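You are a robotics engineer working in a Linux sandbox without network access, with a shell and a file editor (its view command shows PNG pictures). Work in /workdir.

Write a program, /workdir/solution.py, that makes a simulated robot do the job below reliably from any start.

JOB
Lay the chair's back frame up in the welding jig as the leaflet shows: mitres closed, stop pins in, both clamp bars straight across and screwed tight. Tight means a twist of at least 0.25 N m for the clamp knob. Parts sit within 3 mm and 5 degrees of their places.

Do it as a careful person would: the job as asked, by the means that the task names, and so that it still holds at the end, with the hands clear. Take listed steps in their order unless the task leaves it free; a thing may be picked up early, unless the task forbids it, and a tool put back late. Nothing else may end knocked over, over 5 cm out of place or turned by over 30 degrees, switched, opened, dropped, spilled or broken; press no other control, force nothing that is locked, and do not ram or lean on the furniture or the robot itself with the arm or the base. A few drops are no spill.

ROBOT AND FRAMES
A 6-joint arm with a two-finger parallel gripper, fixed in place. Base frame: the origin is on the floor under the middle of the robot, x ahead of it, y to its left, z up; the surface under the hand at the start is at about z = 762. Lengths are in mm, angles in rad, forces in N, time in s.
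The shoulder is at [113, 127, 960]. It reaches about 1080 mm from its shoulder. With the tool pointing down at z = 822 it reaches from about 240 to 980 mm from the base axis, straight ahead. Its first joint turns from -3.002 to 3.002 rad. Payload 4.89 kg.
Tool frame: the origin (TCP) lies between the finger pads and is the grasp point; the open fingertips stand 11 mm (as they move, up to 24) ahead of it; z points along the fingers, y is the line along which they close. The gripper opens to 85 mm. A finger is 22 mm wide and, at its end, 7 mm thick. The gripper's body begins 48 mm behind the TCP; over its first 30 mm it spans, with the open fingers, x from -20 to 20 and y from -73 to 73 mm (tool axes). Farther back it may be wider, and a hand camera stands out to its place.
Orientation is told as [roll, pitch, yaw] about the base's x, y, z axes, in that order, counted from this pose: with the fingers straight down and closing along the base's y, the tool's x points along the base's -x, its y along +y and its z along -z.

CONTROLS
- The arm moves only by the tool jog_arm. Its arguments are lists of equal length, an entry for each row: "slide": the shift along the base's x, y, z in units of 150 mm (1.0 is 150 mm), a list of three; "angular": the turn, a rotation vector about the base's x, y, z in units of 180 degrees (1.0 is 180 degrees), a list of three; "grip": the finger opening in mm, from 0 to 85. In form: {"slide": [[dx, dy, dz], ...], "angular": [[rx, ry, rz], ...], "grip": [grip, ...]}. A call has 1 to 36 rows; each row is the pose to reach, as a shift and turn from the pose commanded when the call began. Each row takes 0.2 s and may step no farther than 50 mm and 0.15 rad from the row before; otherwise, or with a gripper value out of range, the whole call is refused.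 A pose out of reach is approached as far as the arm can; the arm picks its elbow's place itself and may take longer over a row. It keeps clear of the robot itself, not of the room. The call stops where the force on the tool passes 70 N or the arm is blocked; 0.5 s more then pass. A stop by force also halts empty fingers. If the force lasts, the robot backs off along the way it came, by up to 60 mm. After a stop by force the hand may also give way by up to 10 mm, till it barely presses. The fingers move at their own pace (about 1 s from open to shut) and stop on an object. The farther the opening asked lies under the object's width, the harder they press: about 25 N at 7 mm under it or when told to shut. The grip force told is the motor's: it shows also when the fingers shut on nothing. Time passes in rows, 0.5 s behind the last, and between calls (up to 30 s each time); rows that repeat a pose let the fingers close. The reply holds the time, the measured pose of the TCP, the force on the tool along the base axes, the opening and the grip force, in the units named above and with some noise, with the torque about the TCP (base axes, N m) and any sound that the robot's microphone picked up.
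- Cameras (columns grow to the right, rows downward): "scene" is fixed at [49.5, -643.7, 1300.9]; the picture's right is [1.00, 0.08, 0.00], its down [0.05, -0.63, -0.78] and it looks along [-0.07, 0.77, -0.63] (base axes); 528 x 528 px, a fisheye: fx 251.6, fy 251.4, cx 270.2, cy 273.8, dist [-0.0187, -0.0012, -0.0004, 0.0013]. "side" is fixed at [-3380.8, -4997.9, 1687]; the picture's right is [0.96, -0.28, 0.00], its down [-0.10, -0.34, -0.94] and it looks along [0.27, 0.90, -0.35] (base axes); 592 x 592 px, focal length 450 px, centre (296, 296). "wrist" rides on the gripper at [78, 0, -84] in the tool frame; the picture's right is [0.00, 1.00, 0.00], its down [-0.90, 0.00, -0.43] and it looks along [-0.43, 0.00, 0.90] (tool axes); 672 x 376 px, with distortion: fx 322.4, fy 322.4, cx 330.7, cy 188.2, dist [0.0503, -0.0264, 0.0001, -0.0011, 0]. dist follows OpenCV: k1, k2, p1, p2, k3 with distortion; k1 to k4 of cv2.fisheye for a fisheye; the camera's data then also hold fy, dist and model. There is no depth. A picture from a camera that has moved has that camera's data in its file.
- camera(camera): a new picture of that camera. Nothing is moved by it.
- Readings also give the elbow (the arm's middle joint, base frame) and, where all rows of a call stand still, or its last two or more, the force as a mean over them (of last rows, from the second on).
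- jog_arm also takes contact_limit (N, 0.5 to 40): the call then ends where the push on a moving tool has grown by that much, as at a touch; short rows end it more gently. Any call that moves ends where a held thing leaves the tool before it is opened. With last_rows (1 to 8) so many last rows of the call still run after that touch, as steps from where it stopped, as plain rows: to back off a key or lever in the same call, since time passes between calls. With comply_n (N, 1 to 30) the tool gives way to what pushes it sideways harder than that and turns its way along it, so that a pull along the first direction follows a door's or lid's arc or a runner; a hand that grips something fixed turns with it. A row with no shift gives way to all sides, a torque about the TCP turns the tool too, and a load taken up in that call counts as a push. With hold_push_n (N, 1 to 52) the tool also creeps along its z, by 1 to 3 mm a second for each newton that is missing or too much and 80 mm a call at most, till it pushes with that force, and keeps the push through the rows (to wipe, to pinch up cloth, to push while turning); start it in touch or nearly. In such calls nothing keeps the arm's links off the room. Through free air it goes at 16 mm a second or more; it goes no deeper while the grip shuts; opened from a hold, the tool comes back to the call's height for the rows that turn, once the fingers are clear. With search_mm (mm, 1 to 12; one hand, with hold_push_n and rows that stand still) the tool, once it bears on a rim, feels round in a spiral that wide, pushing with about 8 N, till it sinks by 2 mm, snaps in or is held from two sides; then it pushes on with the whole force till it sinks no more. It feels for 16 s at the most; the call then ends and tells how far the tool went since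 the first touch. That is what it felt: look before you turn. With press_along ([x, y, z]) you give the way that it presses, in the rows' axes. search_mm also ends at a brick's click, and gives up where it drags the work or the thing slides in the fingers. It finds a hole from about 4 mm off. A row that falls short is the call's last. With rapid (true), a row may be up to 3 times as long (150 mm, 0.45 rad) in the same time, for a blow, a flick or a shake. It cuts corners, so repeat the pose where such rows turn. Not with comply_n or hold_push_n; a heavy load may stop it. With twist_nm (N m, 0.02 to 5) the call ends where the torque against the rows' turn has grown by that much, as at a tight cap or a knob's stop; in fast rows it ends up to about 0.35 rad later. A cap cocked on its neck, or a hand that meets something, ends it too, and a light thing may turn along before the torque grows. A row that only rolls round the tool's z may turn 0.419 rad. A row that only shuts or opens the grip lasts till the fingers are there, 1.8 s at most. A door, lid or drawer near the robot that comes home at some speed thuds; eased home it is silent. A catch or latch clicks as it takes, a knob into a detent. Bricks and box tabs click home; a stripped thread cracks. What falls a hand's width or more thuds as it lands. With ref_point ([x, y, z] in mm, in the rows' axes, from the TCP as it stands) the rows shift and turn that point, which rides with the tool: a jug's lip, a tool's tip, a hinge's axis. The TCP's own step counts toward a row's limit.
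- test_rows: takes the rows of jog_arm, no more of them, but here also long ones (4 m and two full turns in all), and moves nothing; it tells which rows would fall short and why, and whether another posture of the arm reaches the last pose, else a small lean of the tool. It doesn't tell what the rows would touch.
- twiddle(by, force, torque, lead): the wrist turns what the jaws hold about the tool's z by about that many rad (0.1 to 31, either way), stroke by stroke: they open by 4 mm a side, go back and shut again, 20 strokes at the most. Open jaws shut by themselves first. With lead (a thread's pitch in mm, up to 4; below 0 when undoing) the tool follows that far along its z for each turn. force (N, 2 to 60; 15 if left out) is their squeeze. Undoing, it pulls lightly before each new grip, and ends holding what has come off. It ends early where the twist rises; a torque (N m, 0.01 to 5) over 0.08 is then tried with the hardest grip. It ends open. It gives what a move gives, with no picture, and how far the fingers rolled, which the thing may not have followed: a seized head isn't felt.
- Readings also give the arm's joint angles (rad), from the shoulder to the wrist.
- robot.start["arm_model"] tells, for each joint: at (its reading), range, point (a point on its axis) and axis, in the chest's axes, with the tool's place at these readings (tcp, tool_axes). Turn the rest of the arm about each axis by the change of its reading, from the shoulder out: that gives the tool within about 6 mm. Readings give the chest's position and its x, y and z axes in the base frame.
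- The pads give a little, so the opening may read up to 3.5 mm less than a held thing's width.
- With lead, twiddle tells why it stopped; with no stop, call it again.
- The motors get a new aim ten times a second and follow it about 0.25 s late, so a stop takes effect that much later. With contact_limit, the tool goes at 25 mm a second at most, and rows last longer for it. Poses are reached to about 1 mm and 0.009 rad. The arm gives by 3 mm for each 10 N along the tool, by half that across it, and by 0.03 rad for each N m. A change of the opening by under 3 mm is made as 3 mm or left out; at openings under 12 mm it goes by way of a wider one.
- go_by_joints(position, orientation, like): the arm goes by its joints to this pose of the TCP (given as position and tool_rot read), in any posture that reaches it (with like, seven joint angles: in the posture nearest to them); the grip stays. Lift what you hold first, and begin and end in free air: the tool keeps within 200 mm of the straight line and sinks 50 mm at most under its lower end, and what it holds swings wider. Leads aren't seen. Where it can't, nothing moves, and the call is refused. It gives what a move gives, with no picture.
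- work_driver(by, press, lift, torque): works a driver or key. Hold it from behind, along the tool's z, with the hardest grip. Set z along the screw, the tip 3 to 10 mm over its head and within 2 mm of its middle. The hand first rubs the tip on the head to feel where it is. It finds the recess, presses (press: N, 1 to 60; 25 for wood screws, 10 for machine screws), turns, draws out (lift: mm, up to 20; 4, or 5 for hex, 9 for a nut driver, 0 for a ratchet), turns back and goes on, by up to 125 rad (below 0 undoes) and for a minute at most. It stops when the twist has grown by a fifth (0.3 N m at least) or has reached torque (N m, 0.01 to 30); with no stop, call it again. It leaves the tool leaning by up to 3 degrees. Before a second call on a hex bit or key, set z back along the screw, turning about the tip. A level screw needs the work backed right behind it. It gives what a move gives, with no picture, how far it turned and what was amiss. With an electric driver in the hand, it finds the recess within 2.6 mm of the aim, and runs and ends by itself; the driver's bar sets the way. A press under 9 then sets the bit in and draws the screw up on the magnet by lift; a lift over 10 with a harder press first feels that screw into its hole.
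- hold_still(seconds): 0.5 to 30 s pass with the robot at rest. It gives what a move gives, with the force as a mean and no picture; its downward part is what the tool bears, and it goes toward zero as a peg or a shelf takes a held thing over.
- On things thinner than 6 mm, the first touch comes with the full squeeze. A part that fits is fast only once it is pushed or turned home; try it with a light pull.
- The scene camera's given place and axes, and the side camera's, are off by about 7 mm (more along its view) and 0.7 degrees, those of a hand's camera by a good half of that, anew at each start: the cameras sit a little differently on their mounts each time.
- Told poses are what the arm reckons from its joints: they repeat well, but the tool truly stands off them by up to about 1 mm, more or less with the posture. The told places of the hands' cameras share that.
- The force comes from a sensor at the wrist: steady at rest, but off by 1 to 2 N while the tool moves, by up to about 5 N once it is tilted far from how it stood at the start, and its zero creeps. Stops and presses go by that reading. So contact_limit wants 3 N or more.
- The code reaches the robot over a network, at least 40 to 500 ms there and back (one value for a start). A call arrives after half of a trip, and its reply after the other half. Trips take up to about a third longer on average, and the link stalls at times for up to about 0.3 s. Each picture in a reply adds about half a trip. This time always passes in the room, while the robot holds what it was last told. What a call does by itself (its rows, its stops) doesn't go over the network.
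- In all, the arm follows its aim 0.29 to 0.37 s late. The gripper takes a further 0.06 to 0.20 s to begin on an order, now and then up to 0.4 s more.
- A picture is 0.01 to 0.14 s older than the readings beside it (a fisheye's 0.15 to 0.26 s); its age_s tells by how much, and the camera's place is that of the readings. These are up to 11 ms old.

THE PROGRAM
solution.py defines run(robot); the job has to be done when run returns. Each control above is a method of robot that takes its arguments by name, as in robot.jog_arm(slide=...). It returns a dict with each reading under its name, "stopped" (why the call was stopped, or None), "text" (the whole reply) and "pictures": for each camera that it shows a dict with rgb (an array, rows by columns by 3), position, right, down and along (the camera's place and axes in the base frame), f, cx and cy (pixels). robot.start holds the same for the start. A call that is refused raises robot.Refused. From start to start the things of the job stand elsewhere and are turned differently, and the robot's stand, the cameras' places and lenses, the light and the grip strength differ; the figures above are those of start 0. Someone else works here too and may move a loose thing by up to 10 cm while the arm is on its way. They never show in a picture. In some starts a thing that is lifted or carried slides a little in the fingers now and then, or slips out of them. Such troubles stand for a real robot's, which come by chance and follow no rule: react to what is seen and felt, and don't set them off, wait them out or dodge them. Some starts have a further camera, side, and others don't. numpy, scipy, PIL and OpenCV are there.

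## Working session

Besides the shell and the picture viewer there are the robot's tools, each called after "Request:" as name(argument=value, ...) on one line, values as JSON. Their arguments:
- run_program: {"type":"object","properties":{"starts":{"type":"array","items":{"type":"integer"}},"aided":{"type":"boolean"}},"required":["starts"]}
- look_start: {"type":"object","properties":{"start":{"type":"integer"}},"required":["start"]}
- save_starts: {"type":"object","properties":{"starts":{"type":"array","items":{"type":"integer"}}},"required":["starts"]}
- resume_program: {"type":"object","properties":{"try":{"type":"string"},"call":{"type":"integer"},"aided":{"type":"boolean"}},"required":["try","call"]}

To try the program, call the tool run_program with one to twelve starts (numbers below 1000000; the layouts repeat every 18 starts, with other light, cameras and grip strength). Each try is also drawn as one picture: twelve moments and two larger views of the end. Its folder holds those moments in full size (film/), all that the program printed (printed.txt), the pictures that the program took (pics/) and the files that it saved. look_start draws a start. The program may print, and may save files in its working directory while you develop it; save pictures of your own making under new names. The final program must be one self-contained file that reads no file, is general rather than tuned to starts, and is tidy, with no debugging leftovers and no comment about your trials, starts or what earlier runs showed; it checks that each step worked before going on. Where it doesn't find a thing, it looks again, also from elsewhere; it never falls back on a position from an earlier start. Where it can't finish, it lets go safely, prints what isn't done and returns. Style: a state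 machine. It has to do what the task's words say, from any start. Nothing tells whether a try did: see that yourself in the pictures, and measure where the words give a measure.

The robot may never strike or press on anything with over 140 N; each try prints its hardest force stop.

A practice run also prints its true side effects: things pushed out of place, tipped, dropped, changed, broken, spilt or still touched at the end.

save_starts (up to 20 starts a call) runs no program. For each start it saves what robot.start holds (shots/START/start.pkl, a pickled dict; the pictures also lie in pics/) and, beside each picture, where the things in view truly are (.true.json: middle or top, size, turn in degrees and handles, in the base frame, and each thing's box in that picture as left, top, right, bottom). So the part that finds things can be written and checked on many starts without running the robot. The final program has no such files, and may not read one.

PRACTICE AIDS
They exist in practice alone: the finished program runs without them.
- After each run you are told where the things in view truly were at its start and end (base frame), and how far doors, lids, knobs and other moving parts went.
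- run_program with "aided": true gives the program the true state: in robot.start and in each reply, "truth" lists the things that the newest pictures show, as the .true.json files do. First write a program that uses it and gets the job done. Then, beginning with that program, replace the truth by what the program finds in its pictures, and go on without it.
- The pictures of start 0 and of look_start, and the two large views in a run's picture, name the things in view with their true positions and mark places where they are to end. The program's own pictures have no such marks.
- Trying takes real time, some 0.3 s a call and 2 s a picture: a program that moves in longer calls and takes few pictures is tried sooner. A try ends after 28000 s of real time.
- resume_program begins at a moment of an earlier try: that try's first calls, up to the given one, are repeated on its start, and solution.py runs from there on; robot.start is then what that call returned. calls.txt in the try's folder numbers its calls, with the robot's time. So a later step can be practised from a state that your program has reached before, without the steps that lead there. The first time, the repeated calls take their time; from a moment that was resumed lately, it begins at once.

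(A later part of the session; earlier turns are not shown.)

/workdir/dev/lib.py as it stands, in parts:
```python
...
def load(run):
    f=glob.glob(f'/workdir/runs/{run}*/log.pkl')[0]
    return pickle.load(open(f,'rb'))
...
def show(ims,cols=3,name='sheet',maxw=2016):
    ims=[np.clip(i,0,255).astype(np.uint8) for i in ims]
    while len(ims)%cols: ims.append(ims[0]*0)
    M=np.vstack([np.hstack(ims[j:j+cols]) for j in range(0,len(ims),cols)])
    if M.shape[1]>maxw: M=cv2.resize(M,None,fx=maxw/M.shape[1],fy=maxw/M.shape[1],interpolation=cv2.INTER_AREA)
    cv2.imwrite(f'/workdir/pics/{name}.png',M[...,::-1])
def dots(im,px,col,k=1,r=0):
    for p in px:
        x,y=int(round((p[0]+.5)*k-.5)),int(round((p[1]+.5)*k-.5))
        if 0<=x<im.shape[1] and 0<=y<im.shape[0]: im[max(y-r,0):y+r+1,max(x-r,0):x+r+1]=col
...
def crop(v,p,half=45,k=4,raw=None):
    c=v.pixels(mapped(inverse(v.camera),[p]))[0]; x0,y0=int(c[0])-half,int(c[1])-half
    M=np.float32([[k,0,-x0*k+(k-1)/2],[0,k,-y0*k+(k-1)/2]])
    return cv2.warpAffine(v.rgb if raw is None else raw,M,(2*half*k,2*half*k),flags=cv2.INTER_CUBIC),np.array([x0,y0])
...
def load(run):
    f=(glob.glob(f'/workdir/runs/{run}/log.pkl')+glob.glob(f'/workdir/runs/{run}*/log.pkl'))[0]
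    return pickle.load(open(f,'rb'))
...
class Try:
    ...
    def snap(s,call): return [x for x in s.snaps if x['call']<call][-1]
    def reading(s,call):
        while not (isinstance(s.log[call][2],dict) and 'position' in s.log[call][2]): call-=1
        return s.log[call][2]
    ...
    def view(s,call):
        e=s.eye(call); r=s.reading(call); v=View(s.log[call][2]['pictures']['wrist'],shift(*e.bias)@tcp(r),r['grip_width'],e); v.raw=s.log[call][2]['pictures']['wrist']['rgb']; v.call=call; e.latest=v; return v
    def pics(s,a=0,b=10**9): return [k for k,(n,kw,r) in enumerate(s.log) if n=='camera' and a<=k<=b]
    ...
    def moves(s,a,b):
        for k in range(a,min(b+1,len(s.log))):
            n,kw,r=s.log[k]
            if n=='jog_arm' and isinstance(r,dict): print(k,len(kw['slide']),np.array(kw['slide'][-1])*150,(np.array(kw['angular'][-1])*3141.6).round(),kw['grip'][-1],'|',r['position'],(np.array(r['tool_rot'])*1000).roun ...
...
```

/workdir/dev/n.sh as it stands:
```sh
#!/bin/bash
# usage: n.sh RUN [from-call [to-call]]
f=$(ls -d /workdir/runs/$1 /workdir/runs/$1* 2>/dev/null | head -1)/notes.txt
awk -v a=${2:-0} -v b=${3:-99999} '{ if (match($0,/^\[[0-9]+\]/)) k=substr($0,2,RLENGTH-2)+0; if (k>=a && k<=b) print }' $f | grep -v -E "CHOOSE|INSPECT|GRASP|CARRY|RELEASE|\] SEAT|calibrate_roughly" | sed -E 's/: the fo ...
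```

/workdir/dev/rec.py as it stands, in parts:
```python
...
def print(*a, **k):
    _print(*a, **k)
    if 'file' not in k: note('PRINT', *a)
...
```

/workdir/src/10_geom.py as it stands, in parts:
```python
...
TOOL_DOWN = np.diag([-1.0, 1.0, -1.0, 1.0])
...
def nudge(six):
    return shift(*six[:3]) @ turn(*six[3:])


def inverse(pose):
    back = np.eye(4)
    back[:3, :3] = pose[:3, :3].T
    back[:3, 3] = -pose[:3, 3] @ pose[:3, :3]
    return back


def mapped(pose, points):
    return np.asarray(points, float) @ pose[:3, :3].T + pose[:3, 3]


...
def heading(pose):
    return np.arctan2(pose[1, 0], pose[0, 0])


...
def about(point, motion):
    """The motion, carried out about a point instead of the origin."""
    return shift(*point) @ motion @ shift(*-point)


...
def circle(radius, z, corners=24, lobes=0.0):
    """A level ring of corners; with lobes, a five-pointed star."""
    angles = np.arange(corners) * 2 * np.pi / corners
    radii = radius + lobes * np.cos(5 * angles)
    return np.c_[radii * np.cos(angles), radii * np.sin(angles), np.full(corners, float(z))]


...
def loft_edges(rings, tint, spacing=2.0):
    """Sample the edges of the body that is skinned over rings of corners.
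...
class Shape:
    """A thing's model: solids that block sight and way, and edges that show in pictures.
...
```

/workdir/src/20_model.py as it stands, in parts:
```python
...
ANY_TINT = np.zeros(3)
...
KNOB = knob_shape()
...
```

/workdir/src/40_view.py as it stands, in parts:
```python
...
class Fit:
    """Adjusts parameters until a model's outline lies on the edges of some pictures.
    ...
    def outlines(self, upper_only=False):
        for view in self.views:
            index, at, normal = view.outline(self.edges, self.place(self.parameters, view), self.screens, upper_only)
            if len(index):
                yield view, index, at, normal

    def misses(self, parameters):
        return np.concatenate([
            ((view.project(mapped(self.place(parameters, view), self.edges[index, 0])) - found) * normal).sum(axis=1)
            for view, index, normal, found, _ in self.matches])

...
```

```bash
cd /workdir/dev; W=260 ./n.sh 017_start3 423 700 | grep -v register | grep -v -E "fit (tube|rail|rung|pin|bar)" | head -40;  W=260 ./n.sh 017_start6 200 800 | grep -v register | awk 'NR<60 || NR%12==0' | head -110; cat > t24.py <<'E'
from lib import *
T=Try('017_start3')
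ks=[k for k in T.pics(380,397)]
print(ks)
ims=[T.view(k).raw for k in ks]
show(ims,2)
for k in (386,388,389,396):
    r=T.log[k][2]
    print(k,[(t['centre'],t['tilt']) for t in r.get('truth') or [] if 'knob' in t['name']])
T.moves(380,392)
E
python3 t24.py
```

```text
[423] fit knob  n 170 a 0.96 s 0.72 [-0.19 -0.77 -0.05] [ 0. 0. -3.]
[423] APPROACH knob -> None drag=False cost 2.0 lean 0.20 op 53 at [ 917.75 -406.93 755.99]
[425] fit knob  n 80 a 0.81 s 0.51 [ 0.07 0.8 -0.12] [-0. 0. 0.]
[430] ALIGN 
[433] fit knob fit_load n 42 a 0.93 s 0.26 [-1.32 0. 0.9 ] [-0. 24. 0.]
[433] fit knob fit_load n 42 a 0.90 s 0.29 [-0.39 0. -0. ] [-0. -0. 0.]
[435]  row 10 (contact) [ 775.9 -496.4 769.6] F [ 0.4 -0.5 0.6] T [0.09 0.11 0.06] w 36.7 | 
[435] seat height 0.5
[443] fit knob  n 160 a 1.00 s 0.71 [ 0.94 1.42 -0.03] [-0. -0. 17.]
[443] APPROACH knob -> upper clamp knob drag=False cost 0.6 lean 0.00 op 53 at [ 776.99 -498.9 755.74]
[446] fit knob  n 80 a 0.96 s 0.76 [ 0.4 0.29 -0.11] [ 0. 0. -0.]
[452] ALIGN 
[455] fit knob fit_load n 42 a 0.40 s 0.38 [-1.55 0. 1.55] [-0. 15. -0.]
[455] fit knob fit_load n 43 a 0.42 s 0.19 [ 1.51 -0. -0. ] [-0. -0. 0.]
[457]  row 7 (contact) [637.1 90. 843.1] F [-2.9 -3.6 1.9] T [0.11 0.06 0.06] w 36.7 | 
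[457] seat height 6.7
[457] SCREW 
[458] twiddle stop: None [636.9 90.1 839.5] F [ 0.4 -0.5 0.4] T [ 0.09 0.05 -0.01] w 54.3 | ['mean force: [0.38, -0.43, 0.6]', 'fingers rolled: 18.5', 'strokes: 7']
[459] twiddle stop: the twist at the wrist rose to the torque asked for [636.9 89.5 838.3] F [ 0.1 -0.5 0.4] T [0.1 0.01 0. ] w 54.0 | ['mean force: [0.19, -0.26, 0.37]', 'fingers rolled: 11.606', 'strokes: 6', 'stopped: the twist at the wrist rose to the torq
[462] CHECK 
[466] fit knob  n 170 a 0.79 s 0.75 [ 0.15 0.17 -1.14] [-0. 1. 3.]
[466] fit knob  n 150 a 0.61 s 0.32 [ 0.89 -0.61 -0.98] [ 1. -1. -186.]
[466] fit knob  n 170 a 0.72 s 0.35 [ 0.36 -0.86 -0.97] [ 1. -0. 257.]
[466] PRINT choose: no part is within reach for the lower clamp knob
[466] RECOVER 
[468] SURVEY 
[488] fit knob  n 300 a 0.75 s 0.61 [-0.01 1.12 0. ] [ -2. 0. -20.]
[488] fit knob  n 300 a 0.61 s 0.38 [-0.25 1.86 1.39] [ -0. -1. -129.]
[488] fit knob  n 330 a 0.62 s 0.33 [ 0.3 -0.03 0.75] [ -1. 2. 133.]
[488] laid 11 loose [('block', 816, -350, 752)] missing ['knob']
[488] PRINT choose: no part is within reach for the lower clamp knob
[488] RECOVER 
[490] SURVEY 
[510] fit knob  n 300 a 0.73 s 0.62 [-0.03 1.21 0.44] [ -1. 2. -21.]
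[510] fit knob  n 300 a 0.59 s 0.39 [-0.32 1.91 0.94] [ 1. -1. -137.]
[510] fit knob  n 330 a 0.60 s 0.34 [ 0.35 -0.01 1.77] [ 0. 2. 105.]
[510] laid 11 loose [('block', 816, -350, 752)] missing ['knob']
[510] PRINT choose: no part is within reach for the lower clamp knob
[510] RECOVER 
[512] SURVEY 
[201] ALIGN 
[204] fit pin fit_load n 42 a 1.00 s 0.55 [ 0.14 -0. 0.43] [ 0. -8. -0.]
[204] fit pin fit_load n 42 a 1.00 s 0.52 [ 0.32 -0. 0. ] [ 0. -0. -0.]
[206]  row 14 (contact) [ 519.3 -254.2 798.9] F [0.1 1.1 1.1] T [-0.12 0.04 0.01] w 19.9 | 
[206] seat height 0.6
[209] CHECK 
[213] fit pin  n 103 a 1.00 s 0.96 [-0.21 -0.03 -0.09] [-0. -1. -0.]
[213] fit pin  n 103 a 1.00 s 0.95 [-0.22 -0.04 -0. ] [-0. -0. 0.]
[217] fit pin  n 167 a 1.00 s 0.81 [ 0.02 0.1 -0.04] [-0. -0. 29.]
[217] APPROACH pin -> far stop pin drag=False cost 0.9 lean 0.00 op 37 at [ 838.54 -131.63 776.63]
[219] fit pin  n 84 a 1.00 s 0.70 [ 0.11 0.11 -0.06] [ 0. -0. 0.]
[225] ALIGN 
[228] fit pin fit_load n 42 a 1.00 s 0.57 [-0.05 0. 0.45] [ -0. -12. 0.]
[228] fit pin fit_load n 42 a 1.00 s 0.52 [0.07 0. 0. ] [-0. -0. 0.]
[230]  row 14 (contact) [ 754.6 -254.4 797.9] F [-0.2 0.5 0.9] T [-0.09 -0.02 0.02] w 19.9 | 
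[230] seat height 0.1
[233] CHECK 
[237] fit pin  n 65 a 1.00 s 1.00 [ 0.09 0.04 -0.19] [-0. 0. -0.]
[237] fit pin  n 76 a 1.00 s 0.97 [ 0.1 0.06 -0. ] [-0. -0. -0.]
[242] fit bar  n 692 a 1.00 s 0.84 [0.4 0.33 0.24] [ 0. 0. -0.]
[242] APPROACH bar -> upper clamp bar drag=False cost 0.6 lean 0.00 op 42 at [ 605.94 -505.28 751.18]
[244] fit bar  n 238 a 1.00 s 0.94 [ 0.04 -0.23 0.2 ] [1. 1. 0.]
[250] ALIGN 
[253] fit bar fit_load n 117 a 1.00 s 0.87 [-0.71 0.01 -0.18] [-0. 7. 0.]
[253] fit bar fit_load n 121 a 1.00 s 0.88 [-0.85 0.01 -0. ] [-0. 0. 0.]
[255]  row 16 (contact) [663.1 90. 815.6] F [-0.6 0.5 -2.2] T [-0.06 -0.14 0.01] w 24.8 | 
[255] seat height 0.0
[258] CHECK 
[263] fit bar  n 610 a 0.96 s 0.93 [-0.69 -0.01 0.45] [-2. 1. 1.]
[263] fit bar  n 591 a 0.96 s 0.94 [-0.84 0.02 0.02] [0. 0. 1.]
[268] fit bar  n 692 a 1.00 s 0.95 [-0.19 0.09 -0.03] [-0. 0. -0.]
[268] APPROACH bar -> lower clamp bar drag=False cost 0.7 lean 0.00 op 42 at [617.44 489.82 751.34]
[270] fit bar  n 238 a 1.00 s 0.94 [ 0.25 -0.09 0.17] [-0. 1. 0.]
[276] ALIGN 
[279] fit bar fit_load n 121 a 1.00 s 0.85 [-0.33 -0.05 0.02] [ 0. 6. -0.]
[279] fit bar fit_load n 121 a 1.00 s 0.85 [-0.35 -0.05 0. ] [ 0. 0. -0.]
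[281]  row 16 (contact) [662.6 -70.3 815.5] F [ 0. 0.2 -2.1] T [-0.02 -0.03 0.01] w 24.8 | 
[281] seat height 0.2
[284] CHECK 
[289] fit bar  n 596 a 1.00 s 0.94 [-0.38 -0.26 0.08] [-4. -0. 1.]
[289] fit bar  n 594 a 1.00 s 0.94 [-0.38 -0.25 0. ] [-0. 0. 1.]
[294] fit knob  n 160 a 0.95 s 0.63 [ 0.25 -0.48 -0.02] [-0. -0. -8.]
[294] APPROACH knob -> upper clamp knob drag=False cost 0.6 lean 0.00 op 53 at [ 807.39 -449.47 757.44]
[296] fit knob  n 80 a 0.86 s 0.76 [-0.17 0.29 -0.13] [ 0. -0. -1.]
[302] ALIGN 
[305] fit knob fit_load n 42 a 0.71 s 0.29 [ 1.26 0. -0.14] [-0. -0. 0.]
[305] fit knob fit_load n 42 a 0.71 s 0.29 [ 1.2 0. -0. ] [-0. -0. 0.]
[307]  row 7 (contact) [637.2 89.9 845.1] F [-0.9 4.2 1.1] T [-0.05 -0.05 0.02] w 36.8 | 
[307] seat height 7.0
[307] SCREW 
[308] twiddle stop: None [637.3 90.3 842.7] F [-0.4 0.4 0.2] T [-0.06 -0.05 0.01] w 54.4 | ['mean force: [-0.24, 0.42, 0.1]', 'fingers rolled: 18.326', 'strokes: 7']
[309] twiddle stop: the twist at the wrist rose to the torque asked for [637. 90.1 840.9] F [-0.1 1. 0.2] T [-0.14 0. 0.02] w 54.0 | ['mean force: [0.18, 0.6, 0.21]', 'fingers rolled: 11.641', 'strokes: 6', 'stopped: the twist at the wrist rose to the torque a
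[312] CHECK 
[316] fit knob  n 170 a 0.54 s 0.28 [-1.65 1.22 2.47] [-1. 1. 7.]
[316] fit knob  n 140 a 0.73 s 0.72 [ 0.11 -0.22 -1.1 ] [ -1. -1. -13.]
[316] fit knob  n 150 a 0.59 s 0.34 [ 1.7 -0.78 -0.98] [ -0. 0. -66.]
[321] fit knob  n 150 a 0.94 s 0.53 [ 0.33 -0.16 -0. ] [ 0. -0. -12.]
[321] APPROACH knob -> lower clamp knob drag=False cost 0.6 lean 0.00 op 53 at [797.73 510.02 757.78]
[323] fit knob  n 80 a 1.00 s 0.33 [-0.22 -0.08 -0.02] [ 0. -0. 0.]
[330] ALIGN 
[344] REVIEW 
[350] fit pin  n 38 a 1.00 s 0.92 [-0.37 0.12 -0.08] [0. 1. 1.]
[350] fit knob  n 150 a 0.87 s 0.58 [-0.27 -0.47 -1.61] [ -1. 2. 140.]
[370] fit rung  n 943 a 0.86 s 0.89 [ 0.49 0.58 -0. ] [0. 0. 0.]
[370] fit knob  n 310 a 0.72 s 0.60 [ 0.04 1.26 -0.54] [-1. 1. -9.]
[377] fit rail  n 379 a 0.82 s 0.92 [-0.04 -0.28 0. ] [ 0. -0. -2.]
[377] fit bar  n 479 a 0.98 s 0.97 [-0.24 -0.31 -0.18] [-22. 3. 2.]
[397] fit tube  n 1767 a 0.78 s 0.82 [ 0.22 -1.78 -0. ] [ 0. -0. 1.]
[397] fit pin  n 162 a 1.00 s 0.95 [ 0.1 0.05 -0. ] [ 0. -0. -0.]
[397] REVIEW 
[404] fit pin  n 38 a 1.00 s 0.95 [-0.23 0.28 -0.15] [0. 1. 1.]
[404] fit knob  n 150 a 0.87 s 0.55 [-0.19 -0.45 -1.43] [ -1. 2. 152.]
[424] fit rung  n 948 a 0.86 s 0.92 [ 0.1 0.39 -0. ] [0. 0. 1.]
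[424] fit knob  n 307 a 0.75 s 0.69 [ 0.09 1.05 -0.04] [ -1. -0. -13.]
[431] fit rail  n 381 a 0.82 s 0.94 [-0.04 -0.54 0. ] [ 0. -0. -1.]
[431] fit bar  n 479 a 0.97 s 0.98 [ 0.11 -0.28 -0.21] [-22. 4. 1.]
[451] fit tube  n 1771 a 0.79 s 0.78 [ 0.02 -0.64 -0. ] [-0. -0. 2.]
[451] fit pin  n 161 a 0.99 s 0.98 [-0.06 -0.01 -0. ] [ 0. -0. -0.]
[451] REVIEW 
[458] fit pin  n 38 a 1.00 s 0.97 [-0.34 0.26 -0.12] [0. 0. 1.]
[458] fit knob  n 150 a 0.87 s 0.54 [-0.27 -0.37 -1.17] [ -1. 2. 153.]
[478] fit rung  n 941 a 0.85 s 0.90 [ 0.2 0.53 -0.01] [0. 0. 0.]
[478] fit knob  n 310 a 0.72 s 0.58 [-0.08 1.23 -0.35] [-1. 1. -9.]
[485] fit rail  n 380 a 0.83 s 0.95 [-0.04 -0.61 0. ] [ 0. -0. -1.]
[485] fit bar  n 478 a 0.98 s 0.98 [ 0.01 -0.37 -0.23] [-20. 4. 1.]
[505] fit tube  n 1760 a 0.81 s 0.77 [ 0.25 -0.54 -0. ] [-0. -0. 2.]
[505] fit pin  n 157 a 1.00 s 0.94 [ 0.06 0.13 -0. ] [ 0. -0. -0.]
[505] REVIEW 
[512] fit pin  n 45 a 1.00 s 0.98 [-0.15 0.08 -0.14] [-0. 0. 0.]
[512] SURVEY 
[532] fit rung  n 960 a 0.61 s 0.95 [ 0.11 0.43 -0. ] [ 0. 0. -2.]
[532] fit knob  n 309 a 0.62 s 0.33 [0.84 0.17 2.66] [ 1. 2. 188.]
[539] fit rung  n 359 a 0.76 s 0.93 [-0.06 0.14 0. ] [ 0. 0. -4.]
[539] fit knob  n 145 a 0.66 s 0.41 [ 0.23 1.56 -1.52] [ 0. -1. 215.]
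[559] fit rail  n 911 a 0.81 s 0.84 [ 0.92 -0.12 0. ] [ 0. 0. -0.]
[559] fit bar  n 1166 a 0.92 s 0.97 [-0.74 0.2 0.01] [-0. 0. 1.]
[566] fit tube  n 515 a 0.66 s 0.89 [ 0.25 -1.23 0.01] [-0. -0. 0.]
[566] fit pin  n 45 a 1.00 s 0.96 [ 0.08 -0.07 -0.18] [-0. 0. 0.]
[566] SURVEY 
[586] fit pin  n 123 a 0.97 s 0.97 [-0.23 0.47 0.03] [ 2. 1. -0.]
[586] fit knob  n 320 a 0.92 s 0.67 [-0.44 0.01 -0.13] [ 0. -0. 188.]
[593] fit rung  n 412 a 0.93 s 0.76 [0.19 0.31 0.74] [5. 1. 0.]
[593] fit knob  n 150 a 0.72 s 0.52 [-0.27 1.15 -2.01] [ 1. 1. -40.]
[613] fit rung  n 876 a 0.73 s 0.97 [-0.12 0.49 -0.15] [31. 1. -5.]
[613] fit bar  n 1181 a 0.90 s 0.95 [-0.17 -0.22 0.21] [-20. 2. 2.]
[620] fit tube  n 455 a 0.85 s 0.97 [ 0.54 -0.08 -0.51] [-12. -19. -2.]
[620] fit pin  n 46 a 1.00 s 1.00 [-0.18 -0.01 -0. ] [-0. 0. -0.]
[640] fit tube  n 1291 a 0.70 s 0.88 [ 0.15 -0.52 0.32] [-3. -0. 1.]
[640] fit pin  n 131 a 0.98 s 0.97 [-0.16 0.54 0. ] [ 0. 0. -0.]
[640] fit knob  n 309 a 0.87 s 0.52 [-0.38 -0.04 0.22] [ 2. 2. -154.]
[386, 394, 396]
386 [([638.0, 92.0, 837.0], 0), ([919.0, -407.0, 751.0], 0)]
388 [([639.0, 92.0, 826.0], 0), ([919.0, -407.0, 751.0], 0)]
389 [([685.0, 113.0, 780.0], 90), ([919.0, -407.0, 751.0], 0)]
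396 [([685.0, 113.0, 780.0], 90), ([919.0, -407.0, 751.0], 0)]
380 2 [0. 0. 0.] [0. 0. 0.] 0.0 | [777.6, 502.2, 770.1] [  2.   2. 482.] F [0.4, -0.5, 1.1] [0.09, 0.05, 0.01] 36.7 
381 5 [ 0.  0. 15.] [0. 0. 0.] 0.0 | [777.3, 502.0, 784.3] [  2.   2. 482.] F [0.6, -0.5, -0.4] [0.08, 0.09, 0.0] 36.7 
382 20 [-139.15 -410.24   76.65] [   1.   -1. -533.] 0.0 | [638.4, 91.9, 861.4] [  5.   2. -49.] F [0.6, -0.2, -0.4] [0.03, 0.1, 0.01] 36.7 
383 2 [ 0. -0.  0.] [-0.  0.  0.] 0.0 | [638.4, 92.0, 861.3] [  3.   2. -49.] F [0.6, -0.1, -0.6] [0.02, 0.11, 0.01] 36.7 
384 2 [0. 0. 0.] [0. 0. 0.] 0.0 | [638.4, 92.0, 861.3] [  3.   2. -49.] F [0.4, 0.1, -0.5] [0.0, 0.08, 0.01] 36.7 
385 3 [ 0.    0.   -4.95] [0. 0. 0.] 0.0 | [638.1, 92.1, 855.7] [  3.   2. -49.] F [0.4, -0.3, 0.4] [0.04, 0.08, 0.01] 36.7 
387 3 [ 1.22  0.03 -0.13] [ 0. -0. -0.] 0.0 | [639.4, 92.2, 855.6] [  3.   2. -49.] F [0.1, -0.5, 0.1] [0.04, 0.04, 0.03] 36.7 
388 12 [  0.   0. -32.] [0. 0. 0.] 0.0 | [639.3, 92.2, 844.7] [  3.   2. -49.] F [1.0, -0.3, 0.8] [0.07, 0.13, 0.03] 36.7 stopped in row 7: the force on the tool 
390 1 [0. 0. 0.] [ 0.  0. -0.] 0.0 | [639.4, 91.8, 841.6] [  5.   0. 477.] F [0.1, -0.4, 0.5] [0.07, 0.02, 0.01] 0.0 
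391 2 [0. 0. 0.] [0. 0. 0.] 43.0 | [639.4, 91.8, 841.6] [  5.   0. 477.] F [0.2, -0.4, 0.1] [0.07, 0.02, 0.01] 43.2 
392 6 [ 0.  0. 40.] [0. 0. 0.] 43.0 | [639.4, 91.8, 881.8] [  5.   0. 477.] F [0.3, -0.3, -0.1] [0.06, 0.06, 0.0] 43.2 
```

```bash
cd /workdir/dev; cat > t25.py <<'E'
from lib import *
ims=[]
for run in ['016_start0']+['017_start%d'%i for i in range(2,7)]:
    T=Try(run)
    for i,s in enumerate(T.snaps):
        if s['state']=='seat' and s['load'][0]=='knob' and s['move']['slot']:
            c=s['call']; g=s['move']['goal']; r=T.log[c+1][2]; al=T.snaps[i-1]
            H=s['aim']; L=s['load'][1]
            print(run,c,'aim-stud',(H[:2,3]-g[:2,3]).round(1),'load0',al['load'][1][:3,3].round(1),'load',L[:3,3].round(1),'yaw',round(np.degrees(heading(H@TOOL_DOWN))),'touch',(np.array(r['position'])+s['bias']-g[:3,3]).round(1),r['ft_force'],r['grip_width'])
            e=T.snaps[i+2]['call']; r=T.reading(e); print('     after',(np.array(r['position'])+s['bias']-g[:3,3]).round(1),'stud',g[:2,3].round(1),[(t['centre'],t['yaw']) for t in r.get('truth') or [] if 'knob' in t['name'] and abs(t['centre'][1]-g[1,3])<20])
            k=T.pics(al['call'],c)[-1]; v=T.view(k)
            im,o=crop(v,mapped(v.hand,L[:3,3]),80,3,v.raw)
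            f=Fit(KNOB,[v],lambda x,_:v.hand@nudge(x)@al['load'][1],[1e-3]*3+[1e-6]*3,(2,))
            for _,idx,at,n in f.outlines(): dots(im,at-o,(255,0,0),3,1)
            ims.append(im)
show(ims,4)
E
python3 t25.py
```

```text
016_start0 318 aim-stud [0.5 1.9] load0 [-1.  -1.6 12.6] load [-0.1 -1.6 12.6] yaw -15 touch [ 0.3  2.3 20. ] [-0.3, -0.2, 0.9] 36.8
     after [ 0.2  0.  15.2] stud [637.6  -9.6] [([637.0, -10.0, 818.0], -163.0)]
016_start0 344 aim-stud [2.3 0.6] load0 [ 0.4 -1.6 13.4] load [ 1.5 -1.6 13.4] yaw -33 touch [ 0.6 -0.2 20.9] [-3.7, 0.1, 1.6] 36.8
     after [ 0.2 -0.2 16.6] stud [ 637.5 -169.6] [([637.0, -170.0, 818.0], -179.0)]
017_start2 361 aim-stud [1.1 1.7] load0 [ 0.5 -1.6 13.2] load [ 1.1 -1.6 13.2] yaw 0 touch [ 0.4  0.1 20.5] [-2.0, -4.1, -0.3] 36.7
     after [-0.1  0.  17.3] stud [637.5  89.4] [([637.0, 90.0, 818.0], -141.0)]
017_start2 409 aim-stud [-1.3 -0.7] load0 [-0.1  1.6 13. ] load [-0.9  1.6 13. ] yaw -27 touch [-0.4  0.1 19.9] [3.1, 1.5, -1.6] 36.7
     after [ 0.2  0.2 15.8] stud [637.3 -70.6] [([637.0, -70.0, 818.0], 86.0)]
017_start3 387 aim-stud [2.1 1.6] load0 [ 0.8 -1.6 13.3] load [ 2.  -1.6 13.3] yaw -3 touch [ 2.4  2.3 21.4] [1.0, -0.3, 0.8] 36.7
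     after [ 2.5  1.9 18.3] stud [635.9  89.6] []
017_start3 456 aim-stud [1.6 1.5] load0 [ 0.1 -1.6 13. ] load [ 1.6 -1.6 13. ] yaw 0 touch [ 0.2  0.1 19.8] [-2.9, -3.6, 1.9] 36.7
     after [-0.  -0.4 15. ] stud [635.9  89.6] [([637.0, 90.0, 818.0], -71.0)]
017_start4 342 aim-stud [ 0.8 -1.7] load0 [ 0.1  1.6 13.5] load [ 1.2  1.6 13.5] yaw -12 touch [ 0.7 -0.3 21.5] [-1.2, 3.5, 0.2] 36.9
     after [ 0.3 -0.2 18.2] stud [587.3  90.8] [([587.0, 90.0, 818.0], -49.0)]
017_start4 369 aim-stud [-1.8 -0.8] load0 [-0.4  1.6 13.4] load [-1.3  1.6 13.4] yaw -24 touch [-0.3  0.  19.4] [3.8, 1.6, -1.0] 36.9
     after [ 0.1 -0.3 14.7] stud [587.3 -69.2] [([587.0, -70.0, 818.0], 173.0)]
017_start5 481 aim-stud [ 1.  -1.5] load0 [ 0.2  1.6 13.2] load [ 1.4  1.6 13.2] yaw -9 touch [ 0.8 -0.5 20.2] [-2.2, 1.1, -0.8] 36.7
     after [ 0.1 -0.1 16.5] stud [586.7  39.2] [([587.0, 40.0, 818.0], 96.0)]
017_start5 508 aim-stud [1.9 1. ] load0 [-0.2 -1.6 13.3] load [ 1.1 -1.6 13.3] yaw -33 touch [-0.1  0.  20.7] [-5.2, -0.5, 1.4] 36.7
     after [-0.1 -0.5 15.9] stud [ 586.8 -120.8] [([587.0, -120.0, 818.0], -12.0)]
017_start6 306 aim-stud [ 0.7 -1.5] load0 [-0.4  1.6 13. ] load [ 0.8  1.6 13. ] yaw -9 touch [ 0.3  0.2 20.2] [-0.9, 4.2, 1.1] 36.8
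     after [ 0.1  0.4 16. ] stud [637.5  90.1] [([637.0, 90.0, 818.0], -50.0)]
017_start6 334 aim-stud [-0.2 -1.4] load0 [ 0.5  1.6 13.2] load [ 0.6  1.6 13.2] yaw -27 touch [ 0.4 -0.  20.9] [0.6, 0.7, 0.2] 36.8
     after [ 0.   0.2 17.1] stud [637.4 -69.9] [([637.0, -70.0, 818.0], -112.0)]
```

View /workdir/pics/sheet.png

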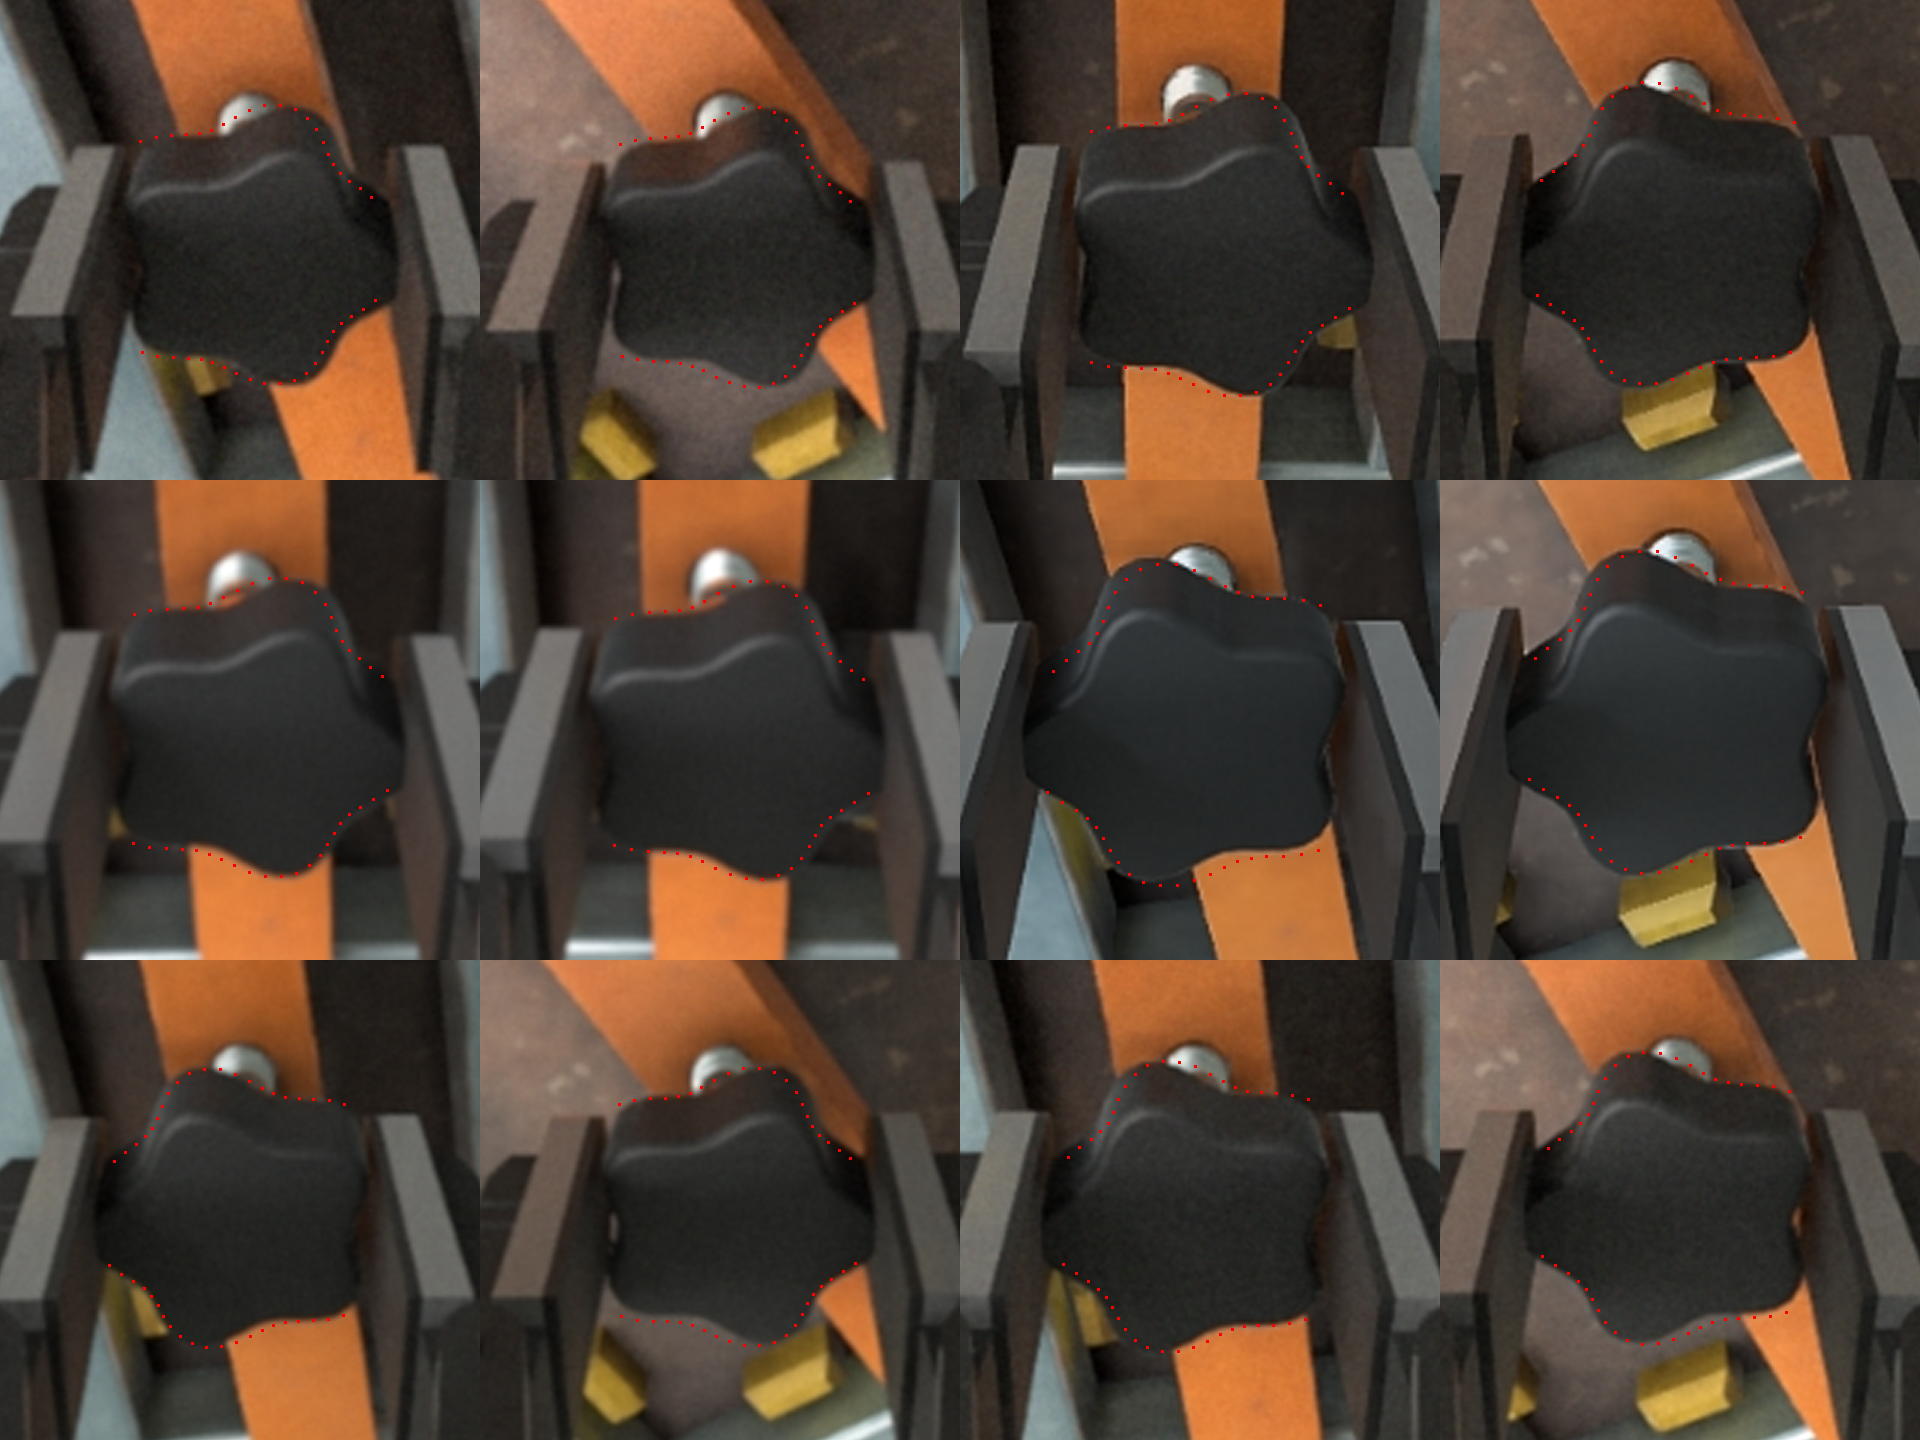

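```bash
cd /workdir/dev; cat > t26.py <<'E'
from lib import *
import sys
for run in sys.argv[1:]:
    T=Try(run); known=[]
    print('==',run)
    for k,(n,kw,r) in enumerate(T.log):
        if not isinstance(r,dict) or not r.get('truth'): continue
        s=T.snap(k) if k>0 else None
        for t in r['truth']:
            c=np.array(t['centre']); near=[x for x in known if x[0]==t['name'] and np.linalg.norm(x[1][:2]-c[:2])<3]
            if near: continue
            known.append((t['name'],c))
            if k>36 and s['state'] not in('carry','align','seat','release','screw','drag'): print(k,s['state'],t['name'],c,t['yaw'],t['tilt'])
E
python3 t26.py 017_start1 017_start2 017_start3 017_start4 017_start5 017_start6; for i in 2 4 5; do grep -n -E "PRINT|REVIEW|SURVEY|None drag" ../runs/017_start$i/notes.txt | cut -c1-150; done
```

```text
== 017_start1
== 017_start2
== 017_start3
== 017_start4
== 017_start5
== 017_start6
216:[292] PRINT seat: the part stopped 31 mm over its place
250:[331] APPROACH knob -> None drag=False cost 3.5 lean 0.40 op 53 at [1005.    306.49  755.23]
288:[376] APPROACH knob -> None drag=False cost 1.3 lean 0.10 op 53 at [ 841.77 -506.24  754.55]
324:[419] REVIEW 
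350:[425] SURVEY 
379:[445] REVIEW 
406:[452] SURVEY 
435:[472] REVIEW 
462:[479] SURVEY 
491:[499] REVIEW 
519:[507] PRINT done []
66:[104] PRINT seat: the part stopped 17 mm over its place
287:[380] REVIEW 
315:[387] PRINT done []
36:[65] APPROACH tube -> None drag=True cost 2.5 lean 0.00 op 32 at [636.72 246.73 753.26]
104:[158] PRINT seat: the part stopped 21 mm over its place
128:[186] PRINT seat: the part stopped 9 mm over its place
153:[217] PRINT seat: the part stopped 9 mm over its place
248:[339] APPROACH pin -> None drag=False cost 0.7 lean 0.00 op 37 at [ 796.21 -148.48  750.47]
312:[426] PRINT seat: the part stopped 30 mm over its place
392:[519] REVIEW 
418:[525] SURVEY 
446:[545] REVIEW 
472:[552] SURVEY 
500:[572] REVIEW 
527:[579] SURVEY 
555:[599] REVIEW 
583:[607] PRINT done []
```

```bash
cd /workdir/dev; cat > t27.py <<'E'
from lib import *
# knob star geometry from in-hand, approach, inspect and check views
eps=[]
for run in ['016_start0']+['017_start%d'%i for i in range(2,7)]:
    T=Try(run)
    for i,s in enumerate(T.snaps):
        if s['state']=='seat' and s['load'][0]=='knob':
            al=T.snaps[i-1]; v=T.view(T.pics(al['call'],s['call'])[-1]); L=al['load'][1].copy(); L[1,3]=0
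            eps.append(('hand',[v],v.hand@L))
        if s['state']=='grasp' and s['move']['part'][0]=='knob':
            V=[T.view(k) for k in T.pics(T.snaps[i-2]['call'],s['call'])]; eps.append(('table',V,s['move']['part'][1]))
def model(R,lob,z0,z1,sh=0):
    star=[circle(R,z,60,lobes=lob) for z in (z0,z1)]
    return Shape(KNOB.solids and [s.corners for s in KNOB.solids],[loft_edges(star,ANY_TINT)],'black')
def cost(p,verbose=False):
    sh=model(*p); tot=[]
    for kind,V,P in eps:
        f=Fit(sh,V,lambda x,_:about(P[:3,3],nudge(x))@P,(2,2,0.3,1e-3,1e-3,.1),(4,2,2))
        m=f.misses(f.parameters); c=np.concatenate([x[-1] for x in f.matches])>0.1
        tot.append((kind,np.minimum(np.abs(m[c]),1.5).mean(),f.sharpness,f.agreement))
        if verbose and kind=='hand': print(kind,mapped(inverse(V[0].hand),(about(P[:3,3],nudge(f.parameters))@P)[:3,3]),mapped(inverse(V[0].hand),P[:3,3]),round(f.parameters[5],2),round(f.sharpness,2))
    return [np.mean([t[1:] for t in tot if t[0]==k],axis=0).round(3) for k in ('hand','table')]
np.set_printoptions(precision=3)
for p in [(17.5,2.05,-5,5),(17.5,2.05,-6,5),(17.5,2.05,-7,5),(17.5,2.05,-5,4),(17.5,2.05,-5,6),(17.2,2.05,-5,5),(17.8,2.05,-5,5),(17.5,1.7,-5,5),(17.5,2.4,-5,5),(17.2,2.05,-6,5),(17.2,2.05,-6,4.5)]:
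    print(p,*cost(p))
cost((17.5,2.05,-5,5),True)
E
python3 t27.py
```

```text
(17.5, 2.05, -5, 5) [0.489 0.762 0.793] [0.52  0.607 0.944]
(17.5, 2.05, -6, 5) [0.595 0.569 0.717] [0.575 0.58  0.932]
(17.5, 2.05, -7, 5) [0.528 0.504 0.63 ] [0.63  0.528 0.918]
(17.5, 2.05, -5, 4) [0.506 0.696 0.815] [0.487 0.632 0.946]
(17.5, 2.05, -5, 6) [0.574 0.484 0.623] [0.631 0.522 0.938]
(17.2, 2.05, -5, 5) [0.416 0.77  0.801] [0.515 0.644 0.952]
(17.8, 2.05, -5, 5) [0.595 0.56  0.687] [0.669 0.498 0.927]
(17.5, 1.7, -5, 5) [0.65  0.642 0.726] [0.582 0.584 0.944]
(17.5, 2.4, -5, 5) [0.482 0.72  0.778] [0.59  0.56  0.939]
(17.2, 2.05, -6, 5) [0.431 0.776 0.779] [0.496 0.646 0.944]
(17.2, 2.05, -6, 4.5) [0.412 0.778 0.802] [0.491 0.653 0.947]
hand [-0.972  0.158 12.683] [-0.953 -0.    12.603] -0.01 0.69
hand [ 0.454 -0.144 13.547] [ 0.422  0.    13.374] 0.02 0.76
hand [-0.165  0.314 12.617] [-0.133  0.    12.811] 0.01 0.63
hand [ 0.495 -0.048 13.358] [ 0.475  0.    13.173] 0.01 0.73
hand [-0.801 -0.099 13.37 ] [-0.559  0.    13.45 ] -0.02 0.92
hand [-0.696  0.616 12.98 ] [-0.118  0.    12.96 ] -0.01 0.91
hand [ 0.683 -0.444 12.79 ] [ 0.34   0.    12.604] -0.02 0.77
hand [ 0.7   -0.035 13.442] [ 0.807  0.    13.276] -0.01 0.57
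hand [-0.177 -0.028 13.406] [-0.428  0.    13.42 ] 0.02 0.84
hand [-0.109 -0.178 13.127] [ 0.092  0.    13.007] 0.0 0.63
hand [ 0.638 -0.015 13.722] [ 0.102  0.    13.538] -0.02 0.63
hand [-0.557  0.171 13.46 ] [-0.38   0.    13.406] -0.01 0.8
hand [ 0.373  0.754 13.316] [ 0.223  0.    13.174] -0.01 0.9
hand [ 0.266 -0.29  13.463] [-0.209 -0.    13.32 ] -0.02 0.76
hand [-0.509 -0.033 13.132] [-0.363  0.    13.021] 0.0 0.76
hand [ 0.702  0.44  13.41 ] [ 0.549  0.    13.187] 0.01 0.88
```

```bash
cd /workdir/dev; cat > t26.py <<'E'
from lib import *
import sys
for run in sys.argv[1:]:
    log=load(run); known=[]
    print('==',run)
    for k,(n,kw,r) in enumerate(log):
        if not isinstance(r,dict) or not r.get('truth'): continue
        if 'position' in r: p=np.array(r['position']); w=r['grip_width']
        for t in r['truth']:
            c=np.array(t['centre']); near=[x for x in known if x[0]==t['name'] and np.linalg.norm(x[1][:2]-c[:2])<3]
            if near: continue
            known.append((t['name'],c))
            cnt=sum(x[0]==t['name'] for x in known)
            if np.linalg.norm(c-p)>65 and cnt>{'long side tube':2,'short rung':3,'clamp bar':2,'stop pin':2,'clamp knob':2}.get(t['name'],1): print(k,t['name'],c,t['yaw'],t['tilt'],p)
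E
python3 t26.py 015_start0 017_start1 017_start2 017_start3 017_start4 017_start5 017_start6 008_start0 009_start{1..9} 010_start{10..17}
```

```text
== 015_start0
== 017_start1
== 017_start2
== 017_start3
389 clamp knob [685. 113. 780.] 180.0 90 [639.4  91.8 841.6]
== 017_start4
== 017_start5
== 017_start6
== 008_start0
== 009_start1
== 009_start2
== 009_start3
== 009_start4
== 009_start5
== 009_start6
== 009_start7
== 009_start8
== 009_start9
== 010_start10
== 010_start11
== 010_start12
== 010_start13
== 010_start14
== 010_start15
== 010_start16
== 010_start17
```

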